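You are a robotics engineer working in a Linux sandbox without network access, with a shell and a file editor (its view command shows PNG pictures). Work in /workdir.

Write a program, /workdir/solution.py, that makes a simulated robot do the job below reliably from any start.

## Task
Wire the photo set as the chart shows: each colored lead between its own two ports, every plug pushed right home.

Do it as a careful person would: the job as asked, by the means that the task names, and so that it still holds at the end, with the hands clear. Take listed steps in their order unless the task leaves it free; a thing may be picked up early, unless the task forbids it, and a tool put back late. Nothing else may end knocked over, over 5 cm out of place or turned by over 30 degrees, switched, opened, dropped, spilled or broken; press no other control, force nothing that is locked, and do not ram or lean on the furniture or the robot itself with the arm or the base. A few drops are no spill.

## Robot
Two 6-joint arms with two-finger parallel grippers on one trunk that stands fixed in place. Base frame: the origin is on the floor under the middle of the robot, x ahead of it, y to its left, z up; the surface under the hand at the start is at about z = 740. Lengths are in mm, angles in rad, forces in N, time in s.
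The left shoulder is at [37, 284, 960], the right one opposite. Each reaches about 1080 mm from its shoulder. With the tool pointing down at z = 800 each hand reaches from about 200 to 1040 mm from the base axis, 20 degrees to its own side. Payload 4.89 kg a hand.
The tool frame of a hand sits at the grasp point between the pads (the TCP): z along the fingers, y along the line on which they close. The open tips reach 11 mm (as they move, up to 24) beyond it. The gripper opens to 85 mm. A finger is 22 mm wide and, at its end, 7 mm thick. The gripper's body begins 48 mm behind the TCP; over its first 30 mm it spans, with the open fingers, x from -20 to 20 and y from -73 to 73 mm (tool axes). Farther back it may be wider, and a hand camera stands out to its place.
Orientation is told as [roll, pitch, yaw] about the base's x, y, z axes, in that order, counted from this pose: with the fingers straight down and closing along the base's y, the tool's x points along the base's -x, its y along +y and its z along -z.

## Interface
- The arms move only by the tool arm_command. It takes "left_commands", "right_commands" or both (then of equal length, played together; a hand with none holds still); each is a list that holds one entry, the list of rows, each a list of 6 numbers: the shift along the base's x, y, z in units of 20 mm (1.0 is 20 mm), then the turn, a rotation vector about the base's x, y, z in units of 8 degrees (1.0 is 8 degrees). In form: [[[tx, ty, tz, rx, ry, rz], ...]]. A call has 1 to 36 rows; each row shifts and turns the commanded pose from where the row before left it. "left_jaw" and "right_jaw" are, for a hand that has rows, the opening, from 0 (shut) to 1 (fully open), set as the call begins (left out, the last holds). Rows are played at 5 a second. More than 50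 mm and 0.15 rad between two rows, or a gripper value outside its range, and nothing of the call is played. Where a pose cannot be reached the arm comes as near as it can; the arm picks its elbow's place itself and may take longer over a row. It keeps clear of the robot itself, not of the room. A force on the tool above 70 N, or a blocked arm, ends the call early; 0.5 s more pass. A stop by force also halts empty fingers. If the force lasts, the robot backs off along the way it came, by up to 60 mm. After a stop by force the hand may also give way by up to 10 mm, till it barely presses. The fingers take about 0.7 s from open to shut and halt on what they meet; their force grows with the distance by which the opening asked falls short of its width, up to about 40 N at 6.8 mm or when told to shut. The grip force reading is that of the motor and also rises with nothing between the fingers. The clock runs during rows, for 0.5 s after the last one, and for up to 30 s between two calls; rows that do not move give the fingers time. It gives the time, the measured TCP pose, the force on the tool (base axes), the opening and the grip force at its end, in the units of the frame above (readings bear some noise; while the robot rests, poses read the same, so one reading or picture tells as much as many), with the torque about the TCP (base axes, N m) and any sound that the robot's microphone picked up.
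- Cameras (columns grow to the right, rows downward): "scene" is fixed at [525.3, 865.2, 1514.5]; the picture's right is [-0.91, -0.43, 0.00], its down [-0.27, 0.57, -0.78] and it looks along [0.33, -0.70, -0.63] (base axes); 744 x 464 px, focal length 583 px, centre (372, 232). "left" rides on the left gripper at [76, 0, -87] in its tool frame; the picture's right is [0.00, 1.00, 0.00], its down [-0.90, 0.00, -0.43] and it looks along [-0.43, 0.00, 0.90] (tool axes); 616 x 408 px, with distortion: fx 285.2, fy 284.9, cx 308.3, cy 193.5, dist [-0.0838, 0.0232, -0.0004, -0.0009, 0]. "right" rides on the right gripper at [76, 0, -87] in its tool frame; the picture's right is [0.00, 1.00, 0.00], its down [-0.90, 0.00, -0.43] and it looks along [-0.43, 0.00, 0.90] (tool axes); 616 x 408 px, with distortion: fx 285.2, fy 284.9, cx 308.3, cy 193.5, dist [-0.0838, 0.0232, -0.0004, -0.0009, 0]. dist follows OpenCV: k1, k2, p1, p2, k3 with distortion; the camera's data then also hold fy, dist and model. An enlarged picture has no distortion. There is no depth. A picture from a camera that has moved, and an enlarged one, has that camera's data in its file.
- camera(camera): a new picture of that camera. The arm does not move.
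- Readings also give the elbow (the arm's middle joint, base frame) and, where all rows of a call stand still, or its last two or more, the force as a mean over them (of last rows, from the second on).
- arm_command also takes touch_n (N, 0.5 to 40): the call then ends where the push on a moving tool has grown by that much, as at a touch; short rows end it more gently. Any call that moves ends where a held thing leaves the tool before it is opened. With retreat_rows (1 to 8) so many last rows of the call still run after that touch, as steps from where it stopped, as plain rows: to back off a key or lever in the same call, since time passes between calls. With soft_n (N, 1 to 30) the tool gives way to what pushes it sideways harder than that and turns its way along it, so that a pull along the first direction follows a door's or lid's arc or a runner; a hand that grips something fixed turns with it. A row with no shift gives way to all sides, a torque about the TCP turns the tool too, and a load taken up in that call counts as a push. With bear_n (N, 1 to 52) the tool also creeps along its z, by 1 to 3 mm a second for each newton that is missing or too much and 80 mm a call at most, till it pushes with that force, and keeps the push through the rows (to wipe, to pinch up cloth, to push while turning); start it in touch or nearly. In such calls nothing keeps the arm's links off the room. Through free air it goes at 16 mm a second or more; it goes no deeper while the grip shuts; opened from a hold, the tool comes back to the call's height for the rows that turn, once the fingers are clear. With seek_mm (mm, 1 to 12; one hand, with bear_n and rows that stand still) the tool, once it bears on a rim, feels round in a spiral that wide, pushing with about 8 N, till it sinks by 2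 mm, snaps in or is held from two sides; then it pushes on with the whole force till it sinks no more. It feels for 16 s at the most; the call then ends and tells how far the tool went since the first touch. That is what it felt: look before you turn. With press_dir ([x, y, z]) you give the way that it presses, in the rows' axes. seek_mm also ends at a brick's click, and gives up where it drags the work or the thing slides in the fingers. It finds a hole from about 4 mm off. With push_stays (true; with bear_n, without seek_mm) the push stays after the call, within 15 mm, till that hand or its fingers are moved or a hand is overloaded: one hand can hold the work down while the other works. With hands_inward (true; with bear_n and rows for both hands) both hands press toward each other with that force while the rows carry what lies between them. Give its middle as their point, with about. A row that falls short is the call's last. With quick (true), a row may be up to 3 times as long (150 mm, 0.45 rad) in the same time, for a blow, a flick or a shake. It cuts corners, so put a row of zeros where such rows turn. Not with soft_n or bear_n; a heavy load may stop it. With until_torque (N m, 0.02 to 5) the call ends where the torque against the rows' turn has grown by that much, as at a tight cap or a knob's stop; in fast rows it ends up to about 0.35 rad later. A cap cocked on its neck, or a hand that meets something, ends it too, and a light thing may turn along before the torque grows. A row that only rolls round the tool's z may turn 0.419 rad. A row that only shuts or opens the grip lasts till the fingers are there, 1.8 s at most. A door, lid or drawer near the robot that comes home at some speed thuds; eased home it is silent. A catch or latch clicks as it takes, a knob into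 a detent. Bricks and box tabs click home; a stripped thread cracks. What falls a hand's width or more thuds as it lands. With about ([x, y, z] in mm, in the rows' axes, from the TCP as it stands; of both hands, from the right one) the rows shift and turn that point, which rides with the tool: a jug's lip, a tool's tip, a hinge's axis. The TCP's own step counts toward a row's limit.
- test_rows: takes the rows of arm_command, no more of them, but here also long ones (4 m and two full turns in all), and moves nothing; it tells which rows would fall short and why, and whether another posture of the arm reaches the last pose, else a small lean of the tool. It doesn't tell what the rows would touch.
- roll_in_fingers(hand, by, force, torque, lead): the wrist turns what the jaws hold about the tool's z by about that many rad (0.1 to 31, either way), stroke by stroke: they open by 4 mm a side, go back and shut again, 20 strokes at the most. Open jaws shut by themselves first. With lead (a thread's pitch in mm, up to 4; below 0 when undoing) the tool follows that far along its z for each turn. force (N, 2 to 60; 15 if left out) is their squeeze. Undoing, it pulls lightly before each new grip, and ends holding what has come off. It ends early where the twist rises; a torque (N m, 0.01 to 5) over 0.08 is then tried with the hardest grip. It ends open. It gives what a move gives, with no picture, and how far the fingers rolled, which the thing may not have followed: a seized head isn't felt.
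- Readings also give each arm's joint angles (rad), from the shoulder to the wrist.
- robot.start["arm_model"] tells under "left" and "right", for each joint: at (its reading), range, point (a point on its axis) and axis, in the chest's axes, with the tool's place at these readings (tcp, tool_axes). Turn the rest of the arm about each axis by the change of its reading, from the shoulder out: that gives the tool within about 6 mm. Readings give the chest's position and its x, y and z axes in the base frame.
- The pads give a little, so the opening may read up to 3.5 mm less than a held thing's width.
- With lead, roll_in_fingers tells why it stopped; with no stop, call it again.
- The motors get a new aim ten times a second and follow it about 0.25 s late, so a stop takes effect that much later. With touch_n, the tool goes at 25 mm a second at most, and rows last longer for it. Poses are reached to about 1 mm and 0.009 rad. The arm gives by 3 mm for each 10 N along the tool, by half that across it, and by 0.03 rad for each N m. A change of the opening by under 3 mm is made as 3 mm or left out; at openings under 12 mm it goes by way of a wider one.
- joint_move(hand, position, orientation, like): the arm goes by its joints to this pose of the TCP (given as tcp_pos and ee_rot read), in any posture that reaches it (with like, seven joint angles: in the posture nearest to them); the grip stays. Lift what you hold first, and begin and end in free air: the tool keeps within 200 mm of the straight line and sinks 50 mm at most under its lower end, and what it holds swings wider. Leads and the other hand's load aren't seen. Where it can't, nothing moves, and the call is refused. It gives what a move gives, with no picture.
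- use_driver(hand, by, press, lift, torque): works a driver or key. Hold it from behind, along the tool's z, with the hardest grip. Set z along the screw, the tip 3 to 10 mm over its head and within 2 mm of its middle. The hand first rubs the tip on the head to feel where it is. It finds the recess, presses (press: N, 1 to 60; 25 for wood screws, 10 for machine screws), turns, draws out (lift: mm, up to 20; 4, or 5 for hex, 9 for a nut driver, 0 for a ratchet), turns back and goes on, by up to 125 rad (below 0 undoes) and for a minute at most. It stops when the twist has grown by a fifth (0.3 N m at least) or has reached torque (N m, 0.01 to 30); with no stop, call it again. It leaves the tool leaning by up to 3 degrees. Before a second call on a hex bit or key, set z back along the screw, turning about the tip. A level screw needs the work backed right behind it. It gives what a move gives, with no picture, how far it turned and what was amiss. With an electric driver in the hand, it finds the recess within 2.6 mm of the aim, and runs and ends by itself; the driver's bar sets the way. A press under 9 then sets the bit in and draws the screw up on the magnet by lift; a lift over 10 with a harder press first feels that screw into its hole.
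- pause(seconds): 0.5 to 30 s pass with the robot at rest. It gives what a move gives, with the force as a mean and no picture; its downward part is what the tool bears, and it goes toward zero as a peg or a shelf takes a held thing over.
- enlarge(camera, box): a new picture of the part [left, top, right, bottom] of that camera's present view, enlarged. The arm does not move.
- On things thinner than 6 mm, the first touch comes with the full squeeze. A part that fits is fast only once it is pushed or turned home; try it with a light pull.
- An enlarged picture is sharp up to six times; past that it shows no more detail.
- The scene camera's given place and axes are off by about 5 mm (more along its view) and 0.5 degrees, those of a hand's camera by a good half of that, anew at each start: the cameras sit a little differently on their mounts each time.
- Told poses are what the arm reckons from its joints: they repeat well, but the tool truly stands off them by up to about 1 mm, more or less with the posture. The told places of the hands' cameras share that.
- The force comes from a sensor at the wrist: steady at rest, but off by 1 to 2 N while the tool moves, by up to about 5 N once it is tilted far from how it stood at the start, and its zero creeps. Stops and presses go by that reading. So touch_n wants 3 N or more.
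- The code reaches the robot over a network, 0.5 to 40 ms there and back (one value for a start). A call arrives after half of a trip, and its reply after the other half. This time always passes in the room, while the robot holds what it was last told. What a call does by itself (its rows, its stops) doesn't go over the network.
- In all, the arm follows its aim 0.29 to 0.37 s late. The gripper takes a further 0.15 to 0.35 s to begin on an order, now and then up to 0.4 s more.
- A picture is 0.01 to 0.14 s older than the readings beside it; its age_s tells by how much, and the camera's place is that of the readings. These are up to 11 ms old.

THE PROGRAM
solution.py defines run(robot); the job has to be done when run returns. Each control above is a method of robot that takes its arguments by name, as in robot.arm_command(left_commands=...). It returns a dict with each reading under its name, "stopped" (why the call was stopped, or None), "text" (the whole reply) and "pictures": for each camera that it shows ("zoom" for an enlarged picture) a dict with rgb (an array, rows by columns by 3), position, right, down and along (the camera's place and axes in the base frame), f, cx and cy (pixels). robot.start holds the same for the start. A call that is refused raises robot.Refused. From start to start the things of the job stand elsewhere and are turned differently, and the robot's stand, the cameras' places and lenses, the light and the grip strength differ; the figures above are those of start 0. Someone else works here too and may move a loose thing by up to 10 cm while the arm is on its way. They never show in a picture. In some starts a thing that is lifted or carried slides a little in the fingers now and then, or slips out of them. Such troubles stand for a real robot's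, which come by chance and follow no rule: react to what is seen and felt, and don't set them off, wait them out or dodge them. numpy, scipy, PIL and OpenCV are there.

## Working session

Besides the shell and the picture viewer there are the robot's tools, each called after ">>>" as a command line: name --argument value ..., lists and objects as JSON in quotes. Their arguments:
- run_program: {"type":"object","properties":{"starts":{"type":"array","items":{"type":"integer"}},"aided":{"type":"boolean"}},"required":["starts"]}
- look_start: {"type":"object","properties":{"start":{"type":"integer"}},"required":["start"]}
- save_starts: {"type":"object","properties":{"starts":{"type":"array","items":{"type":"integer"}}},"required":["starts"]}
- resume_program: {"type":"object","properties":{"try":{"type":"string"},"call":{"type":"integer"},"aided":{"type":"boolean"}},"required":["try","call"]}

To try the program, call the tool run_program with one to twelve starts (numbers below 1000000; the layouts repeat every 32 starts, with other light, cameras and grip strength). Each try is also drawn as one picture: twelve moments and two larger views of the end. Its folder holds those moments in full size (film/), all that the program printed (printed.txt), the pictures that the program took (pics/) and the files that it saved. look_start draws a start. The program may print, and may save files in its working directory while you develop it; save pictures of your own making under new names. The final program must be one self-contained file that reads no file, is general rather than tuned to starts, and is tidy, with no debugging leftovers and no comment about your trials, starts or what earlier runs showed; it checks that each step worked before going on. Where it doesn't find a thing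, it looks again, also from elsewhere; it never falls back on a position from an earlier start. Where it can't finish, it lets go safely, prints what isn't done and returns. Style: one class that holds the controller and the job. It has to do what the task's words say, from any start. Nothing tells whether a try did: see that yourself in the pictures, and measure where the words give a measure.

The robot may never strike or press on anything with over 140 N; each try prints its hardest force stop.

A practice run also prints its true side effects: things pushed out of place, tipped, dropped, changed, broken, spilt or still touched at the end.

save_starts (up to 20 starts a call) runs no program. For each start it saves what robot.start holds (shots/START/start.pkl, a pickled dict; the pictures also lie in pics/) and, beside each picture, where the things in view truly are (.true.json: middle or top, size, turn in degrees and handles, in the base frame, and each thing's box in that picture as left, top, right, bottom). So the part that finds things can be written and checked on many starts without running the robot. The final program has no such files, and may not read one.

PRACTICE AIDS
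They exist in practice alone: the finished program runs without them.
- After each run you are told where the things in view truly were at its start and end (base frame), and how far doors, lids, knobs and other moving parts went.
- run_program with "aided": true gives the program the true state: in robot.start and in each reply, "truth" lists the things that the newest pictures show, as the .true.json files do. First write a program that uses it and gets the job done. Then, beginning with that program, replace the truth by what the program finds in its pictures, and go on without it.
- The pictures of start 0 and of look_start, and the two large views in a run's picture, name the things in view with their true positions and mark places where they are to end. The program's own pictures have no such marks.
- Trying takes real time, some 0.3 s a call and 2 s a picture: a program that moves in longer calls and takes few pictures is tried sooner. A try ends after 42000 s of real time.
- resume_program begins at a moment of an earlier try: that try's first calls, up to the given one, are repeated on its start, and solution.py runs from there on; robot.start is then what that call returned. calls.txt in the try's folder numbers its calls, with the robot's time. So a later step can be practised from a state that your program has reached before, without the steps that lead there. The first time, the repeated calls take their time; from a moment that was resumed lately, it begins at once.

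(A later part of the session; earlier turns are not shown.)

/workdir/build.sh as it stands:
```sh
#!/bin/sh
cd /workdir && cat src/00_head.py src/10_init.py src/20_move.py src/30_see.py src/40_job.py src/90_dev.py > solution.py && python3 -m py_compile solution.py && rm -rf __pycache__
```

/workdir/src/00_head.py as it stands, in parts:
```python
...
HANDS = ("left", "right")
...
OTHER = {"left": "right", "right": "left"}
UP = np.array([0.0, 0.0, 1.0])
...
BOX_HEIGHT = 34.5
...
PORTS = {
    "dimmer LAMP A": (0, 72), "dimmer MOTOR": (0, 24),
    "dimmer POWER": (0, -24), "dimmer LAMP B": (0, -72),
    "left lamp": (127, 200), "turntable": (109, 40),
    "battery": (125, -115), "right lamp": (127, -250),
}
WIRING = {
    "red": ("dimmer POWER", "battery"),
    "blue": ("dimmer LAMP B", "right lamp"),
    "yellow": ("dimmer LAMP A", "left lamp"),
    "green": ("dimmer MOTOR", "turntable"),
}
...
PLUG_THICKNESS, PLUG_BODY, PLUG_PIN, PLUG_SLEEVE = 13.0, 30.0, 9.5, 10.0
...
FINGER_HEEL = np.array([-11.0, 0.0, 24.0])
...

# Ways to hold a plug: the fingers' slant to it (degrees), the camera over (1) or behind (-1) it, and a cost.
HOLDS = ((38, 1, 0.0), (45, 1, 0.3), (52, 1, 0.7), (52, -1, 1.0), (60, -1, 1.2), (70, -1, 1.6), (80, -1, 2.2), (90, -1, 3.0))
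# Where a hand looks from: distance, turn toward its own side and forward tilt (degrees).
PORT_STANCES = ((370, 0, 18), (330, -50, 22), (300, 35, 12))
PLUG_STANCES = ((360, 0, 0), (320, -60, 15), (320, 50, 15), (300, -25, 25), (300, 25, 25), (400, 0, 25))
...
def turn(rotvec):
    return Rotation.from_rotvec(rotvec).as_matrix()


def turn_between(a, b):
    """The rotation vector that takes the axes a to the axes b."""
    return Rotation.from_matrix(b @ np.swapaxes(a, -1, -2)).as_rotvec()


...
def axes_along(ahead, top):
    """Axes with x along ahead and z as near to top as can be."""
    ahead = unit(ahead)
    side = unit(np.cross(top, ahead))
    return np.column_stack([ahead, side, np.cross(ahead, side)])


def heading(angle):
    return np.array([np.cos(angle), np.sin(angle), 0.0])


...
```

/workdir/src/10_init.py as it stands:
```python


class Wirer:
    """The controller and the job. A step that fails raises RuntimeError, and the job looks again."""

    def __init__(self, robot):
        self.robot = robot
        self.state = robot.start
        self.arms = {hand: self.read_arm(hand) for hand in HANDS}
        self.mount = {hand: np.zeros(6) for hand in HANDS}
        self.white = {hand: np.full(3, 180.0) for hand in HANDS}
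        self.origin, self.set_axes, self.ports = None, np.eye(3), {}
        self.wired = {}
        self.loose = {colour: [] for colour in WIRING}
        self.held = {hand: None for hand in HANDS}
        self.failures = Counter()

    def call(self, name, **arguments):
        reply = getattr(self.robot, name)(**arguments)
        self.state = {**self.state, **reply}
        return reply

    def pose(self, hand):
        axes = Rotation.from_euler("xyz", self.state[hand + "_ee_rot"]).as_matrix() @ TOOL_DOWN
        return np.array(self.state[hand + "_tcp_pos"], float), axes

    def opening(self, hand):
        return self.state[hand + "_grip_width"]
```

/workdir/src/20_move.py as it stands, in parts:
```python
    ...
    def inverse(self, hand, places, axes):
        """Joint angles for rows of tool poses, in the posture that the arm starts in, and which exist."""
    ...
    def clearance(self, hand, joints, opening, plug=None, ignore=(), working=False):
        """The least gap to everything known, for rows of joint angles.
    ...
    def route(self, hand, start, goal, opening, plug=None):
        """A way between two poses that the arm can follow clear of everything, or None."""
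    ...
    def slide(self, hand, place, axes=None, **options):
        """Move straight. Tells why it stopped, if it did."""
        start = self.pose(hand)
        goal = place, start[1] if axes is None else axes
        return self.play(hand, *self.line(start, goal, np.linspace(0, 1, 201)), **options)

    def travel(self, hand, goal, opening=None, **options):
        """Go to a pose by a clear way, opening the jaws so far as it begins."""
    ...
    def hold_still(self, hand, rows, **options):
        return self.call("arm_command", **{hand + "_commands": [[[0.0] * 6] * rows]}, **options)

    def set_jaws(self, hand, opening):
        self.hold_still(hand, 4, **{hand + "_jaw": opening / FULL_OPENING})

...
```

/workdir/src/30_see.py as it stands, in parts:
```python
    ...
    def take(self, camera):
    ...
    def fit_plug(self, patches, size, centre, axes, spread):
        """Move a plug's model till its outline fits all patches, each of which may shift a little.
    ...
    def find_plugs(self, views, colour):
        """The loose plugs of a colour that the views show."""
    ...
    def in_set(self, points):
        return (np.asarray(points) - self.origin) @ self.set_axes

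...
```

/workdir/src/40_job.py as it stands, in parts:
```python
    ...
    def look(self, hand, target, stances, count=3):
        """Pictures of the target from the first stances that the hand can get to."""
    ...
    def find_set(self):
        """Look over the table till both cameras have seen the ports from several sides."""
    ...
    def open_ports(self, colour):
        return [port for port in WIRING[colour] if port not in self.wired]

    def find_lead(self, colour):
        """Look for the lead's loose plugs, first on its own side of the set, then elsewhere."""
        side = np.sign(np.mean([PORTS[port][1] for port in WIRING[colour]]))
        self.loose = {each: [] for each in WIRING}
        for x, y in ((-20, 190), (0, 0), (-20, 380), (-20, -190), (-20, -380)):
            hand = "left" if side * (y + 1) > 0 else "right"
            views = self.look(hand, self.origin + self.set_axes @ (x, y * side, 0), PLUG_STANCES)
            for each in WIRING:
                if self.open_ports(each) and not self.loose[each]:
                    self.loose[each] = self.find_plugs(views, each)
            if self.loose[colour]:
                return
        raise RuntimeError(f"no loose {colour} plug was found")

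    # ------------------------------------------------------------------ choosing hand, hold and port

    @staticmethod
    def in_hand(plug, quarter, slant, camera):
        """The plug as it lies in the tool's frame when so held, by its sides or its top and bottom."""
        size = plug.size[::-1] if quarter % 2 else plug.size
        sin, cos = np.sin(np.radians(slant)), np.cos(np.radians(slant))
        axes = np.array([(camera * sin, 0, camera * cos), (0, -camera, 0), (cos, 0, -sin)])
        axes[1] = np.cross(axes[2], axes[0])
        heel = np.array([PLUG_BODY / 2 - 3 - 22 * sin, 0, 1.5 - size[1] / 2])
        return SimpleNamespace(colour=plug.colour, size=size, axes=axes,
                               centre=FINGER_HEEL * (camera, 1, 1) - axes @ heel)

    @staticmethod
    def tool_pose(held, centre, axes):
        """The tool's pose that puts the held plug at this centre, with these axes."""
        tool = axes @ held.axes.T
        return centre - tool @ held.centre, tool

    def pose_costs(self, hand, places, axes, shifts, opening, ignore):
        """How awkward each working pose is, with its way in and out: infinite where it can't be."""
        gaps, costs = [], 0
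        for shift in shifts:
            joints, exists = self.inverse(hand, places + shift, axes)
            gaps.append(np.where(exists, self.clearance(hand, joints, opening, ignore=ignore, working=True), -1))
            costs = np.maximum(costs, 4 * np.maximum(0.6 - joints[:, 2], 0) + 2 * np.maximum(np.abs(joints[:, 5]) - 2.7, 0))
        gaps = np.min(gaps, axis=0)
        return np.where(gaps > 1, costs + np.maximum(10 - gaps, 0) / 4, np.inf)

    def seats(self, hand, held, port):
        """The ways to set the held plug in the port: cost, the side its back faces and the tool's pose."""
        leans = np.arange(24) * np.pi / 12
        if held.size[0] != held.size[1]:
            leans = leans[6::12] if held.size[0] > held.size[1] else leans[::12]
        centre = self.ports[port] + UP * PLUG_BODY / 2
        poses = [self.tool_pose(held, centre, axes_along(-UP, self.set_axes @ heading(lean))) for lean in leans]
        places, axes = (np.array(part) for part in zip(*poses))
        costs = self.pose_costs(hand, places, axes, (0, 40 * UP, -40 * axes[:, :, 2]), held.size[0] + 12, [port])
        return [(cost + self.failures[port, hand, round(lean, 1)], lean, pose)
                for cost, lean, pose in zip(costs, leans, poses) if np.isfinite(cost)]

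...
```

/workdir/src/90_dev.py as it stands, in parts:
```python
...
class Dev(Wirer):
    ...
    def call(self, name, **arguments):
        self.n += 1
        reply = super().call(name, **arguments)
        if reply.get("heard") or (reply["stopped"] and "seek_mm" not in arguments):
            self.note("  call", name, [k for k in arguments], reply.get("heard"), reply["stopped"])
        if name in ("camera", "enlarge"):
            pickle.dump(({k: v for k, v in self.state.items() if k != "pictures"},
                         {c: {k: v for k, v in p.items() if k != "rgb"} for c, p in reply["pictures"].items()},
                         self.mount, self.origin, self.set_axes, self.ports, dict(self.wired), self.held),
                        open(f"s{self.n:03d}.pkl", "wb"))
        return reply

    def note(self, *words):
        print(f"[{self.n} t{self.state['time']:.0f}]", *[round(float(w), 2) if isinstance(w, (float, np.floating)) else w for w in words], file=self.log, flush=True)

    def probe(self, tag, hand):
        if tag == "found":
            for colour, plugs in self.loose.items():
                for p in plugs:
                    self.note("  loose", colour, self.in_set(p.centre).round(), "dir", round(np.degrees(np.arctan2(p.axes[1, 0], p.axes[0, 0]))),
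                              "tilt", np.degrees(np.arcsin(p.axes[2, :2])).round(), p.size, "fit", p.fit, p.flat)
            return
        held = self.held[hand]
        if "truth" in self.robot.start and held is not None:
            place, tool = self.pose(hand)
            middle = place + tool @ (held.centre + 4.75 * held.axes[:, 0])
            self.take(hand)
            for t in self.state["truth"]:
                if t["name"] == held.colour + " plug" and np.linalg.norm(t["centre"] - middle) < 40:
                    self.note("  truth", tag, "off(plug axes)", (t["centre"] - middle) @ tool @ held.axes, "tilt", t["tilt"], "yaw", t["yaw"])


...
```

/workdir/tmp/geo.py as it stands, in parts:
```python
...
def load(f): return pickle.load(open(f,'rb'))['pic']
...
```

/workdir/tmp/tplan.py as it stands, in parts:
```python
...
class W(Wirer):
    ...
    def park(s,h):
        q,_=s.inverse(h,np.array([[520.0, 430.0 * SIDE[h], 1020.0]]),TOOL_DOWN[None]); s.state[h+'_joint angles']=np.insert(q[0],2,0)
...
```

```bash
cd /workdir && python3 - <<'E'
s=open('src/00_head.py').read()
a=s.index('# Ways to hold a plug'); b=s.index('# Where a hand looks')
s=s[:a]+'''# Ways to hold a plug: the fingers' slant to it (degrees), the camera over (1) or behind (-1) it, and a cost.
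HOLDS = ((38, 1, 0.0), (45, 1, 0.3), (52, 1, 0.7), (52, -1, 1.0), (60, -1, 1.2), (66, -1, 1.6), (72, -1, 2.2))
STEEP_HOLDS = tuple((slant, camera, abs(slant - 80) / 30) for slant in (50, 65, 78, 90, 105, 120) for camera in (1, -1))
'''+s[b:]
open('src/00_head.py','w').write(s)

s=open('src/40_job.py').read()
a=s.index('    # ------------------------------------------------------------------ choosing hand')
s=s[:a]+'''    # ------------------------------------------------------------------ choosing hand, hold and port

    @staticmethod
    def in_hand(plug, quarter, slant, camera, shift=(0, 0, 0)):
        """The plug as it lies in the tool's frame when so held, by its sides or its top and bottom.

        Unshifted, the finger tips end just above the plug's underside and just behind its front.
        """
        size = plug.size[::-1] if quarter % 2 else plug.size
        sin, cos = np.sin(np.radians(slant)), np.cos(np.radians(slant))
        axes = np.array([(camera * sin, 0, camera * cos), (0, -camera, 0), (cos, 0, -sin)])
        tips = (FINGER_HEEL * [(1, 1, 1), (-1, 1, 1)]) @ axes
        tcp = np.array([PLUG_BODY / 2 - 3 - tips[:, 0].max(), 0, 1.5 - size[1] / 2 - tips[:, 2].min()]) + shift
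        return SimpleNamespace(colour=plug.colour, size=size, axes=axes, centre=-axes @ tcp)

    @staticmethod
    def tool_pose(held, centre, axes):
        """The tool's pose that puts the held plug at this centre, with these axes."""
        tool = axes @ held.axes.T
        return centre - tool @ held.centre, tool

    def seat_pose(self, held, port, lean):
        """The tool's pose with the held plug home in the port and the hand leaning toward that side."""
        return self.tool_pose(held, self.ports[port] + UP * PLUG_BODY / 2, axes_along(-UP, self.set_axes @ heading(lean)))

    def pose_costs(self, hand, poses, rise, back, opening, ignore):
        """How awkward each working pose is, with its way up and back: infinite where it can't be."""
        places, axes = (np.array(part) for part in zip(*poses))
        gaps, costs = [], 0
        for shift in (0, rise / 3 * UP, rise * UP, -back * axes[:, :, 2]):
            joints, exists = self.inverse(hand, places + shift, axes)
            gaps.append(np.where(exists, self.clearance(hand, joints, opening, ignore=ignore, working=True), -1))
            costs = np.maximum(costs, 4 * np.maximum(0.6 - joints[:, 2], 0) + 2 * np.maximum(np.abs(joints[:, 5]) - 2.7, 0))
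        gaps = np.min(gaps, axis=0)
        return np.where(gaps > 0.5, costs + np.maximum(10 - gaps, 0) / 4, np.inf)

    def seats(self, hand, held, port):
        """The ways to set the held plug in the port, as cost and lean. A flat plug has to match its slot."""
        leans = np.arange(24) * np.pi / 12
        if held.size[0] != held.size[1]:
            leans = leans[6::12] if held.size[0] > held.size[1] else leans[::12]
        costs = self.pose_costs(hand, [self.seat_pose(held, port, lean) for lean in leans], 40, 40, held.size[0] + 12, [port])
        return [(cost + self.failures[port, hand, round(lean, 1)], lean)
                for cost, lean in zip(costs, leans) if np.isfinite(cost)]

    def grasps(self, plug, holds, shifts):
        """The ways that either hand can take the plug."""
        for quarter in range(4):
            axes = plug.axes @ turn((quarter * np.pi / 2, 0, 0))
            if abs(axes[2, 1]) > 0.75 or axes[2, 2] < -0.5:
                continue
            kinds = [(slant, camera, cost + np.linalg.norm(shift) / 6, self.in_hand(plug, quarter, slant, camera, shift))
                     for slant, camera, cost in holds for shift in shifts]
            poses = [self.tool_pose(held, plug.centre, axes) for *_, held in kinds]
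            for hand in HANDS:
                for play, extra in ((18, 0), (11, 0.8), (7, 2)):
                    opening = kinds[0][3].size[0] + play
                    costs = self.pose_costs(hand, poses, 60, 0, opening, [plug])
                    for (slant, camera, cost, held), pose, awkward in zip(kinds, poses, costs):
                        key = plug.colour, hand, slant, camera
                        if np.isfinite(awkward):
                            yield SimpleNamespace(hand=hand, plug=plug, quarter=quarter, held=held, pose=pose, key=key,
                                                  opening=opening, cost=cost + extra + awkward + self.failures[key])

    def plan(self, colour):
        """The least awkward way to take one of the lead's loose plugs to one of its open ports, or None."""
        options, seats = [], {}
        for order, plug in enumerate(sorted(self.loose[colour], key=lambda plug: -plug.centre[0])):
            for grasp in self.grasps(plug, HOLDS, [(0, 0, 0)]):
                for port in self.open_ports(colour):
                    key = grasp.key, grasp.held.size, port
                    if key not in seats:
                        seats[key] = self.seats(grasp.hand, grasp.held, port)
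                    for cost, lean in seats[key]:
                        twist = np.arccos(self.set_axes @ heading(lean) @ plug.axes[:, 0] * 0.999)
                        cost += grasp.cost + 0.4 * twist + 1.0 * order + 6 * port.startswith("dimmer")
                        options.append((cost, grasp, port, lean))
        tried = set()
        for cost, grasp, port, lean in sorted(options, key=lambda option: option[0]):
            key = id(grasp.plug), grasp.key, port, round(lean)
            if key not in tried and len(tried) < 12:
                tried.add(key)
                self.park(OTHER[grasp.hand])
                seat = self.seat_pose(grasp.held, port, lean)
                lifted, over = (grasp.pose[0] + 60 * UP, grasp.pose[1]), (seat[0] + 40 * UP, seat[1])
                if self.route(grasp.hand, lifted, over, grasp.held.size[0], grasp.held):
                    self.note("plan", colour, port, grasp.key, "open", grasp.opening, "lean", np.degrees(lean), "cost", cost)
                    return grasp, port, lean
        return None

    # ------------------------------------------------------------------ one plug

    def pick(self, grasp):
        """Look at the plug once more from just above, take it and lift it."""
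        hand, plug = grasp.hand, grasp.plug
        self.travel(hand, (grasp.pose[0] + 60 * UP, grasp.pose[1]), grasp.opening)
        patches = self.patches([self.take(hand)], plug.colour, plug.centre, 36)
        if not patches:
            raise RuntimeError("the plug is no longer there")
        if plug.flat:
            plug.centre[2] = self.origin[2] + plug.size[1] / 2
            plug.axes = axes_along(plug.axes[:, 0] * (1, 1, 0), UP)
        spread = (4, 4, 0.05, 0.005, 0.005, 0.15) if plug.flat else (2, 2, 1, 0.05, 0.05, 0.1)
        seen = self.fit_plug(patches, plug.size, plug.centre, plug.axes, spread)
        self.note("close", seen.centre, seen.centre - plug.centre, turn_between(plug.axes, seen.axes), "fit", seen.fit, plug.flat)
        if seen.fit < 0.5 or np.linalg.norm(seen.centre - plug.centre) > 10:
            raise RuntimeError("the plug has moved")
        place, tool = self.tool_pose(grasp.held, seen.centre, seen.axes @ turn((grasp.quarter * np.pi / 2, 0, 0)))
        stopped = self.slide(hand, place + 20 * UP, tool, touch_n=8) or self.slide(hand, place, stride=3, touch_n=5)
        if stopped:
            self.note("touch", self.pose(hand)[0] - place)
            if np.linalg.norm(self.pose(hand)[0] - place) > 5:
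                raise RuntimeError("something is in the fingers' way")
            self.slide(hand, self.pose(hand)[0] + UP)
        self.set_jaws(hand, 0)
        self.loose[plug.colour] = [each for each in self.loose[plug.colour] if each is not plug]
        self.note("grip", self.opening(hand), self.state[hand + "_gripper_force"])
        if abs(self.opening(hand) - grasp.held.size[0]) > 2:
            raise RuntimeError("the fingers did not close on the plug")
        self.held[hand] = grasp.held
        if self.slide(hand, place + 60 * UP, touch_n=15):
            raise RuntimeError("the lead is caught")
        self.check_hold(hand)

    def check_hold(self, hand):
        if self.opening(hand) < self.held[hand].size[0] - 3.5:
            self.held[hand] = None
            raise RuntimeError("the plug slipped out of the fingers")

    def nudge(self, hand, step, rows=1):
        """Shift (mm) and turn (rad) the hand's aim, and let it settle. Gives the reply and the force."""
        row = step / np.repeat([20, np.radians(8)], 3) / rows
        reply = self.call("arm_command", **{hand + "_commands": [[row.tolist()] * rows + [[0.0] * 6] * 2]})
        return reply, np.array(reply[hand + "_contact_force"])

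    def press(self, hand, seat, unloaded):
        """Press the held plug straight down, step by step, till it snaps in or goes no farther.

        The arm gives and the wrist bends under the load, so each step also takes out the sideways
        force and the tilt. Tells whether the plug snapped, and how far it sank under the load.
        """
        start, tool = self.pose(hand)
        sent, step, snapped_at, touched_at, sunk = np.zeros(6), np.zeros(6), None, None, 0.0
        curve = []
        for _ in range(20):
            step[2] = -4
            sent += step
            reply, force = self.nudge(hand, step)
            (place, axes), force = self.pose(hand), force - unloaded
            curve.append((round(place[2] - seat[2], 1), round(force[2])))
            if snapped_at is None and "snap" in reply.get("heard", ""):
                snapped_at = force[2]
                curve.append("snap")
            if touched_at is None and force[2] > 1.5:
                touched_at = place[2]
            sunk = 0.0 if touched_at is None else touched_at - place[2]
            if snapped_at is None:
                done = (force[2] > 20 and sunk < 0.8) or place[2] < seat[2] - 7
            else:
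                done = force[2] > max(snapped_at + 8, 20)
            if done or force[2] > 52 or reply["stopped"] or np.linalg.norm((place - start)[:2]) > 6:
                break
            step = np.r_[np.clip(0.3 * force[:2], -2, 2), 0, 0.9 * turn_between(axes, tool)]
        self.note("press", (place - seat)[:2], " ".join(str(c).replace("np.float64", "").replace(" ", "") for c in curve))
        if not reply["stopped"]:
            self.nudge(hand, np.r_[place - start, turn_between(tool, axes)] - sent, rows=3)
        return snapped_at is not None, sunk

    def insert(self, hand, port, lean):
        """Carry the held plug to the port, feel it into the hole and push it home."""
        held = self.held[hand]
        seat, tool = self.seat_pose(held, port, lean)
        self.travel(hand, (seat + 40 * UP, tool), touch_n=15)
        self.check_hold(hand)
        self.probe("hover", hand)
        unloaded = self.nudge(hand, np.zeros(6))[1]
        if self.slide(hand, seat + (PLUG_PIN + 3) * UP, touch_n=5) and self.pose(hand)[0][2] > seat[2] + PLUG_PIN + 10:
            raise RuntimeError(f"something lies over {port}")
        snapped, sunk = self.press(hand, seat, unloaded)
        if not snapped and sunk < 2:
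            self.probe("rim", hand)
            reply = self.hold_still(hand, 3, bear_n=10, seek_mm=6, press_dir=[0, 0, -1])
            self.note("seek", self.pose(hand)[0] - seat, reply.get("heard"), reply.get(f"the {hand} tool went since the first touch"), reply["stopped"])
            snapped = self.press(hand, seat, unloaded)[0] or "snap" in reply.get("heard", "")
        self.probe("pressed", hand)
        if not snapped:
            raise RuntimeError(f"the plug did not go into {port}")
        self.wired[port] = held.colour
        self.let_go(hand, 40)

    def let_go(self, hand, back):
        """Open the fingers, draw them back off the plug and rise."""
        self.set_jaws(hand, self.held[hand].size[0] + 12)
        self.held[hand] = None
        place, tool = self.pose(hand)
        place = place - back * tool[:, 2]
        stopped = self.slide(hand, place, touch_n=10) or self.slide(hand, place + (80 - back) * UP, touch_n=10)
        if stopped:
            self.note("retreat", stopped)

    def lay_down(self, hand):
        """Lay the held plug flat on a free part of the table, where it is easy to take."""
        held, (place, tool) = self.held[hand], self.pose(hand)
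        side = np.sign(np.mean([PORTS[port][1] for port in WIRING[held.colour]]))
        spots = [(x, y) for x in (-100, -60) for y in (-300, -250, -200, -150, 150, 200, 250, 300)] + [(-105, 40 * side)]
        others = [plug.centre for plugs in self.loose.values() for plug in plugs]
        costs, poses = [], []
        for x, y in spots:
            centre = self.origin + self.set_axes @ (x, y, held.size[1] / 2 + 1)
            crowd = sum(max(0, 75 - np.linalg.norm(centre - other)) / 10 for other in others)
            for angle in np.arange(12) * np.pi / 6:
                poses.append(self.tool_pose(held, centre, axes_along(heading(angle), UP)))
                costs.append(crowd + 2 * (y * side < 0) + np.linalg.norm(centre - place) / 150 + abs(abs(y) - 200) / 100
                             + 0.6 * np.linalg.norm(turn_between(tool, poses[-1][1])) + 0.5 * np.sign(y) * np.sin(angle))
        costs = costs + self.pose_costs(hand, poses, 60, 0, held.size[0] + 12, ())
        for number in np.argsort(costs)[:10]:
            place, tool = poses[number]
            if np.isfinite(costs[number]) and self.route(hand, self.pose(hand), (place + 60 * UP, tool), held.size[0], held):
                self.note("lay down", self.in_set(place), costs[number])
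                self.travel(hand, (place + 60 * UP, tool), touch_n=15)
                self.slide(hand, place + 15 * UP, touch_n=5) or self.slide(hand, place, stride=3, touch_n=5)
                return self.let_go(hand, 0)
        raise RuntimeError("no place to lay the plug down")

    def shift_plug(self, colour):
        """Move a plug that can't be taken well where it lies to a better place."""
        shifts = [(along, 0, up) for along in (0, -8, 7) for up in (0, 4)]
        grasps = [grasp for plug in self.loose[colour] for grasp in self.grasps(plug, STEEP_HOLDS, shifts)]
        if not grasps:
            raise RuntimeError(f"the {colour} plug can't be reached")
        grasp = min(grasps, key=lambda grasp: grasp.cost)
        self.note("shift", grasp.key, grasp.opening, grasp.cost)
        self.failures[grasp.key] += 1
        self.park(OTHER[grasp.hand])
        self.pick(grasp)
        self.lay_down(grasp.hand)

    def recover(self):
        """After a step that failed: get the hands empty and off the table."""
        for hand in HANDS:
            if self.held[hand] is not None:
                self.probe("lost", hand)
                try:
                    if self.pose(hand)[0][2] < self.origin[2] + BOX_HEIGHT + 70:
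                        self.slide(hand, self.pose(hand)[0] + 40 * UP, touch_n=30)
                    self.lay_down(hand)
                except RuntimeError as trouble:
                    self.note("TROUBLE in recover", trouble)
                    self.let_go(hand, 0)
            elif self.pose(hand)[0][2] < self.origin[2] + 80:
                self.set_jaws(hand, max(self.opening(hand), 28))
                self.slide(hand, self.pose(hand)[0] + 70 * UP, touch_n=10)

    def wire_plug(self, colour):
        self.find_lead(colour)
        self.probe("found", colour)
        plan = self.plan(colour)
        if plan is None:
            self.failures[colour] += 1
            return self.shift_plug(colour)
        grasp, port, lean = plan
        choices = [grasp.key, (port, grasp.hand, round(lean, 1))]
        self.failures.update(choices)
        self.pick(grasp)
        self.insert(grasp.hand, port, lean)
        self.failures.subtract(choices)

    def run(self):
        self.find_set()
        self.note("origin", self.origin)
        for colour in ("red", "green", "blue", "yellow"):
            while self.open_ports(colour) and self.failures[colour] < 4:
                try:
                    self.wire_plug(colour)
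                except RuntimeError as trouble:
                    self.note("TROUBLE", colour, trouble)
                    self.failures[colour] += 1
                    self.recover()
        for hand in HANDS:
            self.park(hand)
        print("open:", [port for port in PORTS if port not in self.wired])
'''
s=s.replace('''            for each in WIRING:
                if self.open_ports(each) and not self.loose[each]:
                    self.loose[each] = self.find_plugs(views, each)
''','''            for each in WIRING:
                if self.open_ports(each) and not self.loose[each]:
                    self.loose[each] = [plug for plug in self.find_plugs(views, each)
                                        if np.linalg.norm(plug.centre - target) < 260]
''').replace('''            views = self.look(hand, self.origin + self.set_axes @ (x, y * side, 0), PLUG_STANCES)
''','''            target = self.origin + self.set_axes @ (x, y * side, 0)
            views = self.look(hand, target, PLUG_STANCES)
''')
open('src/40_job.py','w').write(s)
s=open('src/90_dev.py').read()
s=s.replace('''            for colour, plugs in self.loose.items():
                for p in plugs:
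''','''            for colour, plugs in self.loose.items():
                for p in plugs if colour == hand else ():
''')
s=s.replace('''        if reply.get("heard") or (reply["stopped"] and "seek_mm" not in arguments):
            self.note("  call", name, [k for k in arguments], reply.get("heard"), reply["stopped"])''','''        if reply.get("heard", "snap") != "snap" or (reply.get("stopped") and "seek_mm" not in arguments):
            self.note("  call", arguments.get("touch_n"), reply.get("heard"), (reply["stopped"] or "")[:90])''')
s=s.replace('''            self.take(hand)
            for t in''','''            if tag == "pressed": return
            self.take(hand)
            for t in''')
open('src/90_dev.py','w').write(s)
E
./build.sh; python3 - <<'E'
import numpy as np
for cam in(1,-1):
    s,c=.6,.8; A=np.array([(cam*s,0,cam*c),(0,-cam,0),(c,0,-s)]); print(np.linalg.det(A))
E
cd tmp; python3 tplan.py 2 3
```

```text
1.0
1.0
2 129.0
   plan red battery ('red', 'right', 38, 1) open 36.0 lean 270.0 cost 2.8
   plan blue right lamp ('blue', 'right', 38, 1) open 31.0 lean 120.0 cost 1.6
   plan yellow left lamp ('yellow', 'left', 72, -1) open 24.0 lean 105.0 cost 7.4
   plan green turntable ('green', 'left', 38, 1) open 31.0 lean 240.0 cost 0.4
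0.8690731525421143
3 30.0
   plan red battery ('red', 'right', 38, 1) open 36.0 lean 270.0 cost 3.3
   plan blue right lamp ('blue', 'right', 60, -1) open 31.0 lean 120.0 cost 1.2
   plan yellow left lamp ('yellow', 'left', 38, 1) open 31.0 lean 255.0 cost 1.0
   plan green turntable ('green', 'left', 38, 1) open 31.0 lean 225.0 cost 0.5
1.15097975730896
```

>>> run_program --starts '[0,1,2,3,4,5]' --aided true

```text
start 0: the program ran to its end; ended at 512 s after 254 calls; force stops 0; side effects: none; picture: runs/013_start0/film.png
truly, at the start (base frame, mm): yellow lead middle [821.0, 275.0, 742.0]; yellow plug middle [775.0, 147.0, 746.0], turned 172.0 degrees; yellow plug middle [829.0, 139.0, 746.0], turned 172.0 degrees; green lead middle [724.0, 285.0, 742.0]; green plug middle [679.0, 156.0, 746.0], turned 172.0 degrees; green plug middle [733.0, 149.0, 746.0], turned 172.0 degrees; red lead middle [665.0, -322.0, 742.0]; red plug middle [652.0, -187.0, 746.0], turned -6.0 degrees; red plug middle [705.0, -193.0, 746.0], turned -6.0 degrees; blue lead middle [817.0, -377.0, 742.0]; blue plug middle [795.0, -242.0, 746.0], turned -2.0 degrees; blue plug middle [849.0, -244.0, 746.0], turned -2.0 degrees
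truly, at the end (base frame, mm): yellow lead middle [868.0, 150.0, 799.0]; yellow plug middle [915.0, 180.0, 784.0], turned 151.0 degrees; yellow plug middle [788.0, 52.0, 784.0], turned 90.0 degrees; green lead middle [866.0, 83.0, 806.0]; green plug middle [789.0, 4.0, 785.0], turned 91.0 degrees; green plug middle [897.0, 20.0, 784.0], turned 91.0 degrees; red lead middle [883.0, -127.0, 797.0]; red plug middle [788.0, -45.0, 785.0], turned -180.0 degrees; red plug middle [913.0, -136.0, 785.0], turned 180.0 degrees; blue lead middle [854.0, -197.0, 798.0]; blue plug middle [915.0, -270.0, 784.0], turned 29.0 degrees; blue plug middle [788.0, -92.0, 784.0], turned 90.0 degrees
open: []

start 1: the program ran to its end; ended at 422 s after 212 calls; force stops 2, the hardest at 102 N; side effects: none; picture: runs/013_start1/film.png
truly, at the start (base frame, mm): yellow lead middle [826.0, 288.0, 743.0]; yellow plug middle [829.0, 172.0, 746.0], turned 168.0 degrees; yellow plug middle [881.0, 160.0, 746.0], turned 171.0 degrees; green lead middle [796.0, 361.0, 742.0]; green plug middle [774.0, 226.0, 746.0], turned -177.0 degrees; green plug middle [828.0, 229.0, 747.0], turned -178.0 degrees; red lead middle [630.0, -310.0, 742.0]; red plug middle [649.0, -176.0, 746.0], turned -20.0 degrees; red plug middle [700.0, -194.0, 746.0], turned -20.0 degrees; blue lead middle [802.0, -302.0, 742.0]; blue plug middle [796.0, -166.0, 746.0], turned -9.0 degrees; blue plug middle [850.0, -174.0, 746.0], turned -9.0 degrees
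truly, at the end (base frame, mm): yellow lead middle [799.0, 179.0, 768.0]; yellow plug middle [895.0, 124.0, 746.0], turned 43.0 degrees; yellow plug middle [736.0, 239.0, 749.0], turned 126.0 degrees; green lead middle [853.0, 132.0, 790.0]; green plug middle [788.0, 54.0, 784.0], turned 91.0 degrees; green plug middle [897.0, 70.0, 784.0], turned 90.0 degrees; red lead middle [879.0, -74.0, 795.0]; red plug middle [788.0, 6.0, 785.0], turned -180.0 degrees; red plug middle [913.0, -85.0, 785.0], turned 179.0 degrees; blue lead middle [808.0, -190.0, 820.0]; blue plug middle [916.0, -220.0, 785.0], turned 25.0 degrees; blue plug middle [788.0, -43.0, 785.0], turned 178.0 degrees
open: ['dimmer LAMP A', 'left lamp']

start 2: the program ran to its end; ended at 579 s after 283 calls; force stops 2, the hardest at 78 N; side effects: none; picture: runs/013_start2/film.png
truly, at the start (base frame, mm): yellow lead middle [895.0, 419.0, 742.0]; yellow plug middle [843.0, 294.0, 746.0], turned 169.0 degrees; yellow plug middle [896.0, 283.0, 746.0], turned 169.0 degrees; green lead middle [738.0, 480.0, 742.0]; green plug middle [770.0, 347.0, 746.0], turned -155.0 degrees; green plug middle [819.0, 370.0, 746.0], turned -155.0 degrees; red lead middle [719.0, -209.0, 742.0]; red plug middle [696.0, -75.0, 746.0], turned -2.0 degrees; red plug middle [750.0, -77.0, 746.0], turned -2.0 degrees; blue lead middle [823.0, -231.0, 742.0]; blue plug middle [838.0, -95.0, 746.0], turned -18.0 degrees; blue plug middle [889.0, -112.0, 746.0], turned -18.0 degrees
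truly, at the end (base frame, mm): yellow lead middle [882.0, 304.0, 801.0]; yellow plug middle [965.0, 330.0, 784.0], turned 150.0 degrees; yellow plug middle [838.0, 202.0, 784.0], turned 89.0 degrees; green lead middle [915.0, 272.0, 779.0]; green plug middle [851.0, 187.0, 781.0], turned 102.0 degrees; green plug middle [947.0, 170.0, 784.0], turned 150.0 degrees; red lead middle [860.0, 27.0, 774.0]; red plug middle [734.0, -76.0, 746.0], turned 154.0 degrees; red plug middle [838.0, 106.0, 785.0], turned 180.0 degrees; blue lead middle [878.0, -80.0, 800.0]; blue plug middle [838.0, 58.0, 784.0], turned 90.0 degrees; blue plug middle [965.0, -120.0, 784.0], turned 59.0 degrees
open: ['battery']

start 3: the program ran to its end; ended at 503 s after 253 calls; force stops 0; side effects: none; picture: runs/013_start3/film.png
truly, at the start (base frame, mm): yellow lead middle [848.0, 371.0, 742.0]; yellow plug middle [791.0, 248.0, 746.0], turned 166.0 degrees; yellow plug middle [843.0, 236.0, 746.0], turned 166.0 degrees; green lead middle [616.0, 254.0, 740.0]; green plug middle [655.0, 124.0, 746.0], turned -152.0 degrees; green plug middle [703.0, 149.0, 746.0], turned -152.0 degrees; red lead middle [796.0, -279.0, 742.0]; red plug middle [715.0, -170.0, 746.0], turned 25.0 degrees; red plug middle [764.0, -147.0, 746.0], turned 25.0 degrees; blue lead middle [862.0, -283.0, 744.0]; blue plug middle [811.0, -170.0, 746.0], turned 29.0 degrees; blue plug middle [858.0, -144.0, 746.0], turned 29.0 degrees
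truly, at the end (base frame, mm): yellow lead middle [852.0, 195.0, 800.0]; yellow plug middle [915.0, 230.0, 784.0], turned 151.0 degrees; yellow plug middle [788.0, 102.0, 784.0], turned 90.0 degrees; green lead middle [861.0, 134.0, 805.0]; green plug middle [788.0, 54.0, 784.0], turned 90.0 degrees; green plug middle [897.0, 70.0, 784.0], turned 90.0 degrees; red lead middle [877.0, -71.0, 793.0]; red plug middle [788.0, 6.0, 785.0], turned -180.0 degrees; red plug middle [913.0, -85.0, 785.0], turned 179.0 degrees; blue lead middle [802.0, -156.0, 787.0]; blue plug middle [788.0, -42.0, 784.0], turned 151.0 degrees; blue plug middle [915.0, -220.0, 784.0], turned 30.0 degrees
open: []

start 4: the program ran to its end; ended at 462 s after 238 calls; force stops 0; side effects: none; picture: runs/013_start4/film.png
truly, at the start (base frame, mm): yellow lead middle [873.0, 314.0, 742.0]; yellow plug middle [809.0, 199.0, 746.0], turned 154.0 degrees; yellow plug middle [858.0, 176.0, 746.0], turned 154.0 degrees; green lead middle [736.0, 357.0, 742.0]; green plug middle [697.0, 227.0, 746.0], turned 175.0 degrees; green plug middle [751.0, 222.0, 746.0], turned 175.0 degrees; red lead middle [680.0, -192.0, 742.0]; red plug middle [646.0, -61.0, 746.0], turned 3.0 degrees; red plug middle [699.0, -58.0, 746.0], turned 3.0 degrees; blue lead middle [836.0, -296.0, 742.0]; blue plug middle [793.0, -167.0, 746.0], turned 7.0 degrees; blue plug middle [846.0, -160.0, 746.0], turned 7.0 degrees; sample mug middle [1033.0, 52.0, 830.0], turned -70.0 degrees
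truly, at the end (base frame, mm): yellow lead middle [806.0, 215.0, 802.0]; yellow plug middle [915.0, 230.0, 784.0], turned 150.0 degrees; yellow plug middle [788.0, 102.0, 784.0], turned 0.0 degrees; green lead middle [831.0, 132.0, 795.0]; green plug middle [788.0, 54.0, 785.0], turned 91.0 degrees; green plug middle [896.0, 70.0, 785.0], turned 91.0 degrees; red lead middle [871.0, -81.0, 791.0]; red plug middle [788.0, 6.0, 785.0], turned 180.0 degrees; red plug middle [913.0, -85.0, 785.0], turned 180.0 degrees; blue lead middle [862.0, -147.0, 801.0]; blue plug middle [915.0, -220.0, 784.0], turned 30.0 degrees; blue plug middle [788.0, -42.0, 784.0], turned 90.0 degrees
open: []

start 5: the program ran to its end; ended at 497 s after 247 calls; force stops 0; side effects: none; picture: runs/013_start5/film.png
truly, at the start (base frame, mm): yellow lead middle [804.0, 320.0, 742.0]; yellow plug middle [771.0, 188.0, 746.0], turned 177.0 degrees; yellow plug middle [825.0, 186.0, 746.0], turned 177.0 degrees; green lead middle [630.0, 289.0, 742.0]; green plug middle [649.0, 154.0, 746.0], turned -160.0 degrees; green plug middle [700.0, 173.0, 746.0], turned -160.0 degrees; red lead middle [655.0, -357.0, 742.0]; red plug middle [655.0, -221.0, 746.0], turned -11.0 degrees; red plug middle [708.0, -232.0, 746.0], turned -11.0 degrees; blue lead middle [816.0, -350.0, 742.0]; blue plug middle [812.0, -214.0, 746.0], turned -10.0 degrees; blue plug middle [866.0, -223.0, 746.0], turned -10.0 degrees
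truly, at the end (base frame, mm): yellow lead middle [831.0, 177.0, 806.0]; yellow plug middle [788.0, 52.0, 784.0], turned 90.0 degrees; yellow plug middle [915.0, 180.0, 784.0], turned 150.0 degrees; green lead middle [859.0, 84.0, 803.0]; green plug middle [788.0, 4.0, 784.0], turned 90.0 degrees; green plug middle [897.0, 20.0, 784.0], turned 91.0 degrees; red lead middle [882.0, -125.0, 797.0]; red plug middle [788.0, -44.0, 785.0], turned 179.0 degrees; red plug middle [913.0, -135.0, 785.0], turned 180.0 degrees; blue lead middle [831.0, -209.0, 804.0]; blue plug middle [915.0, -270.0, 784.0], turned 29.0 degrees; blue plug middle [788.0, -92.0, 784.0], turned 90.0 degrees
open: []
```

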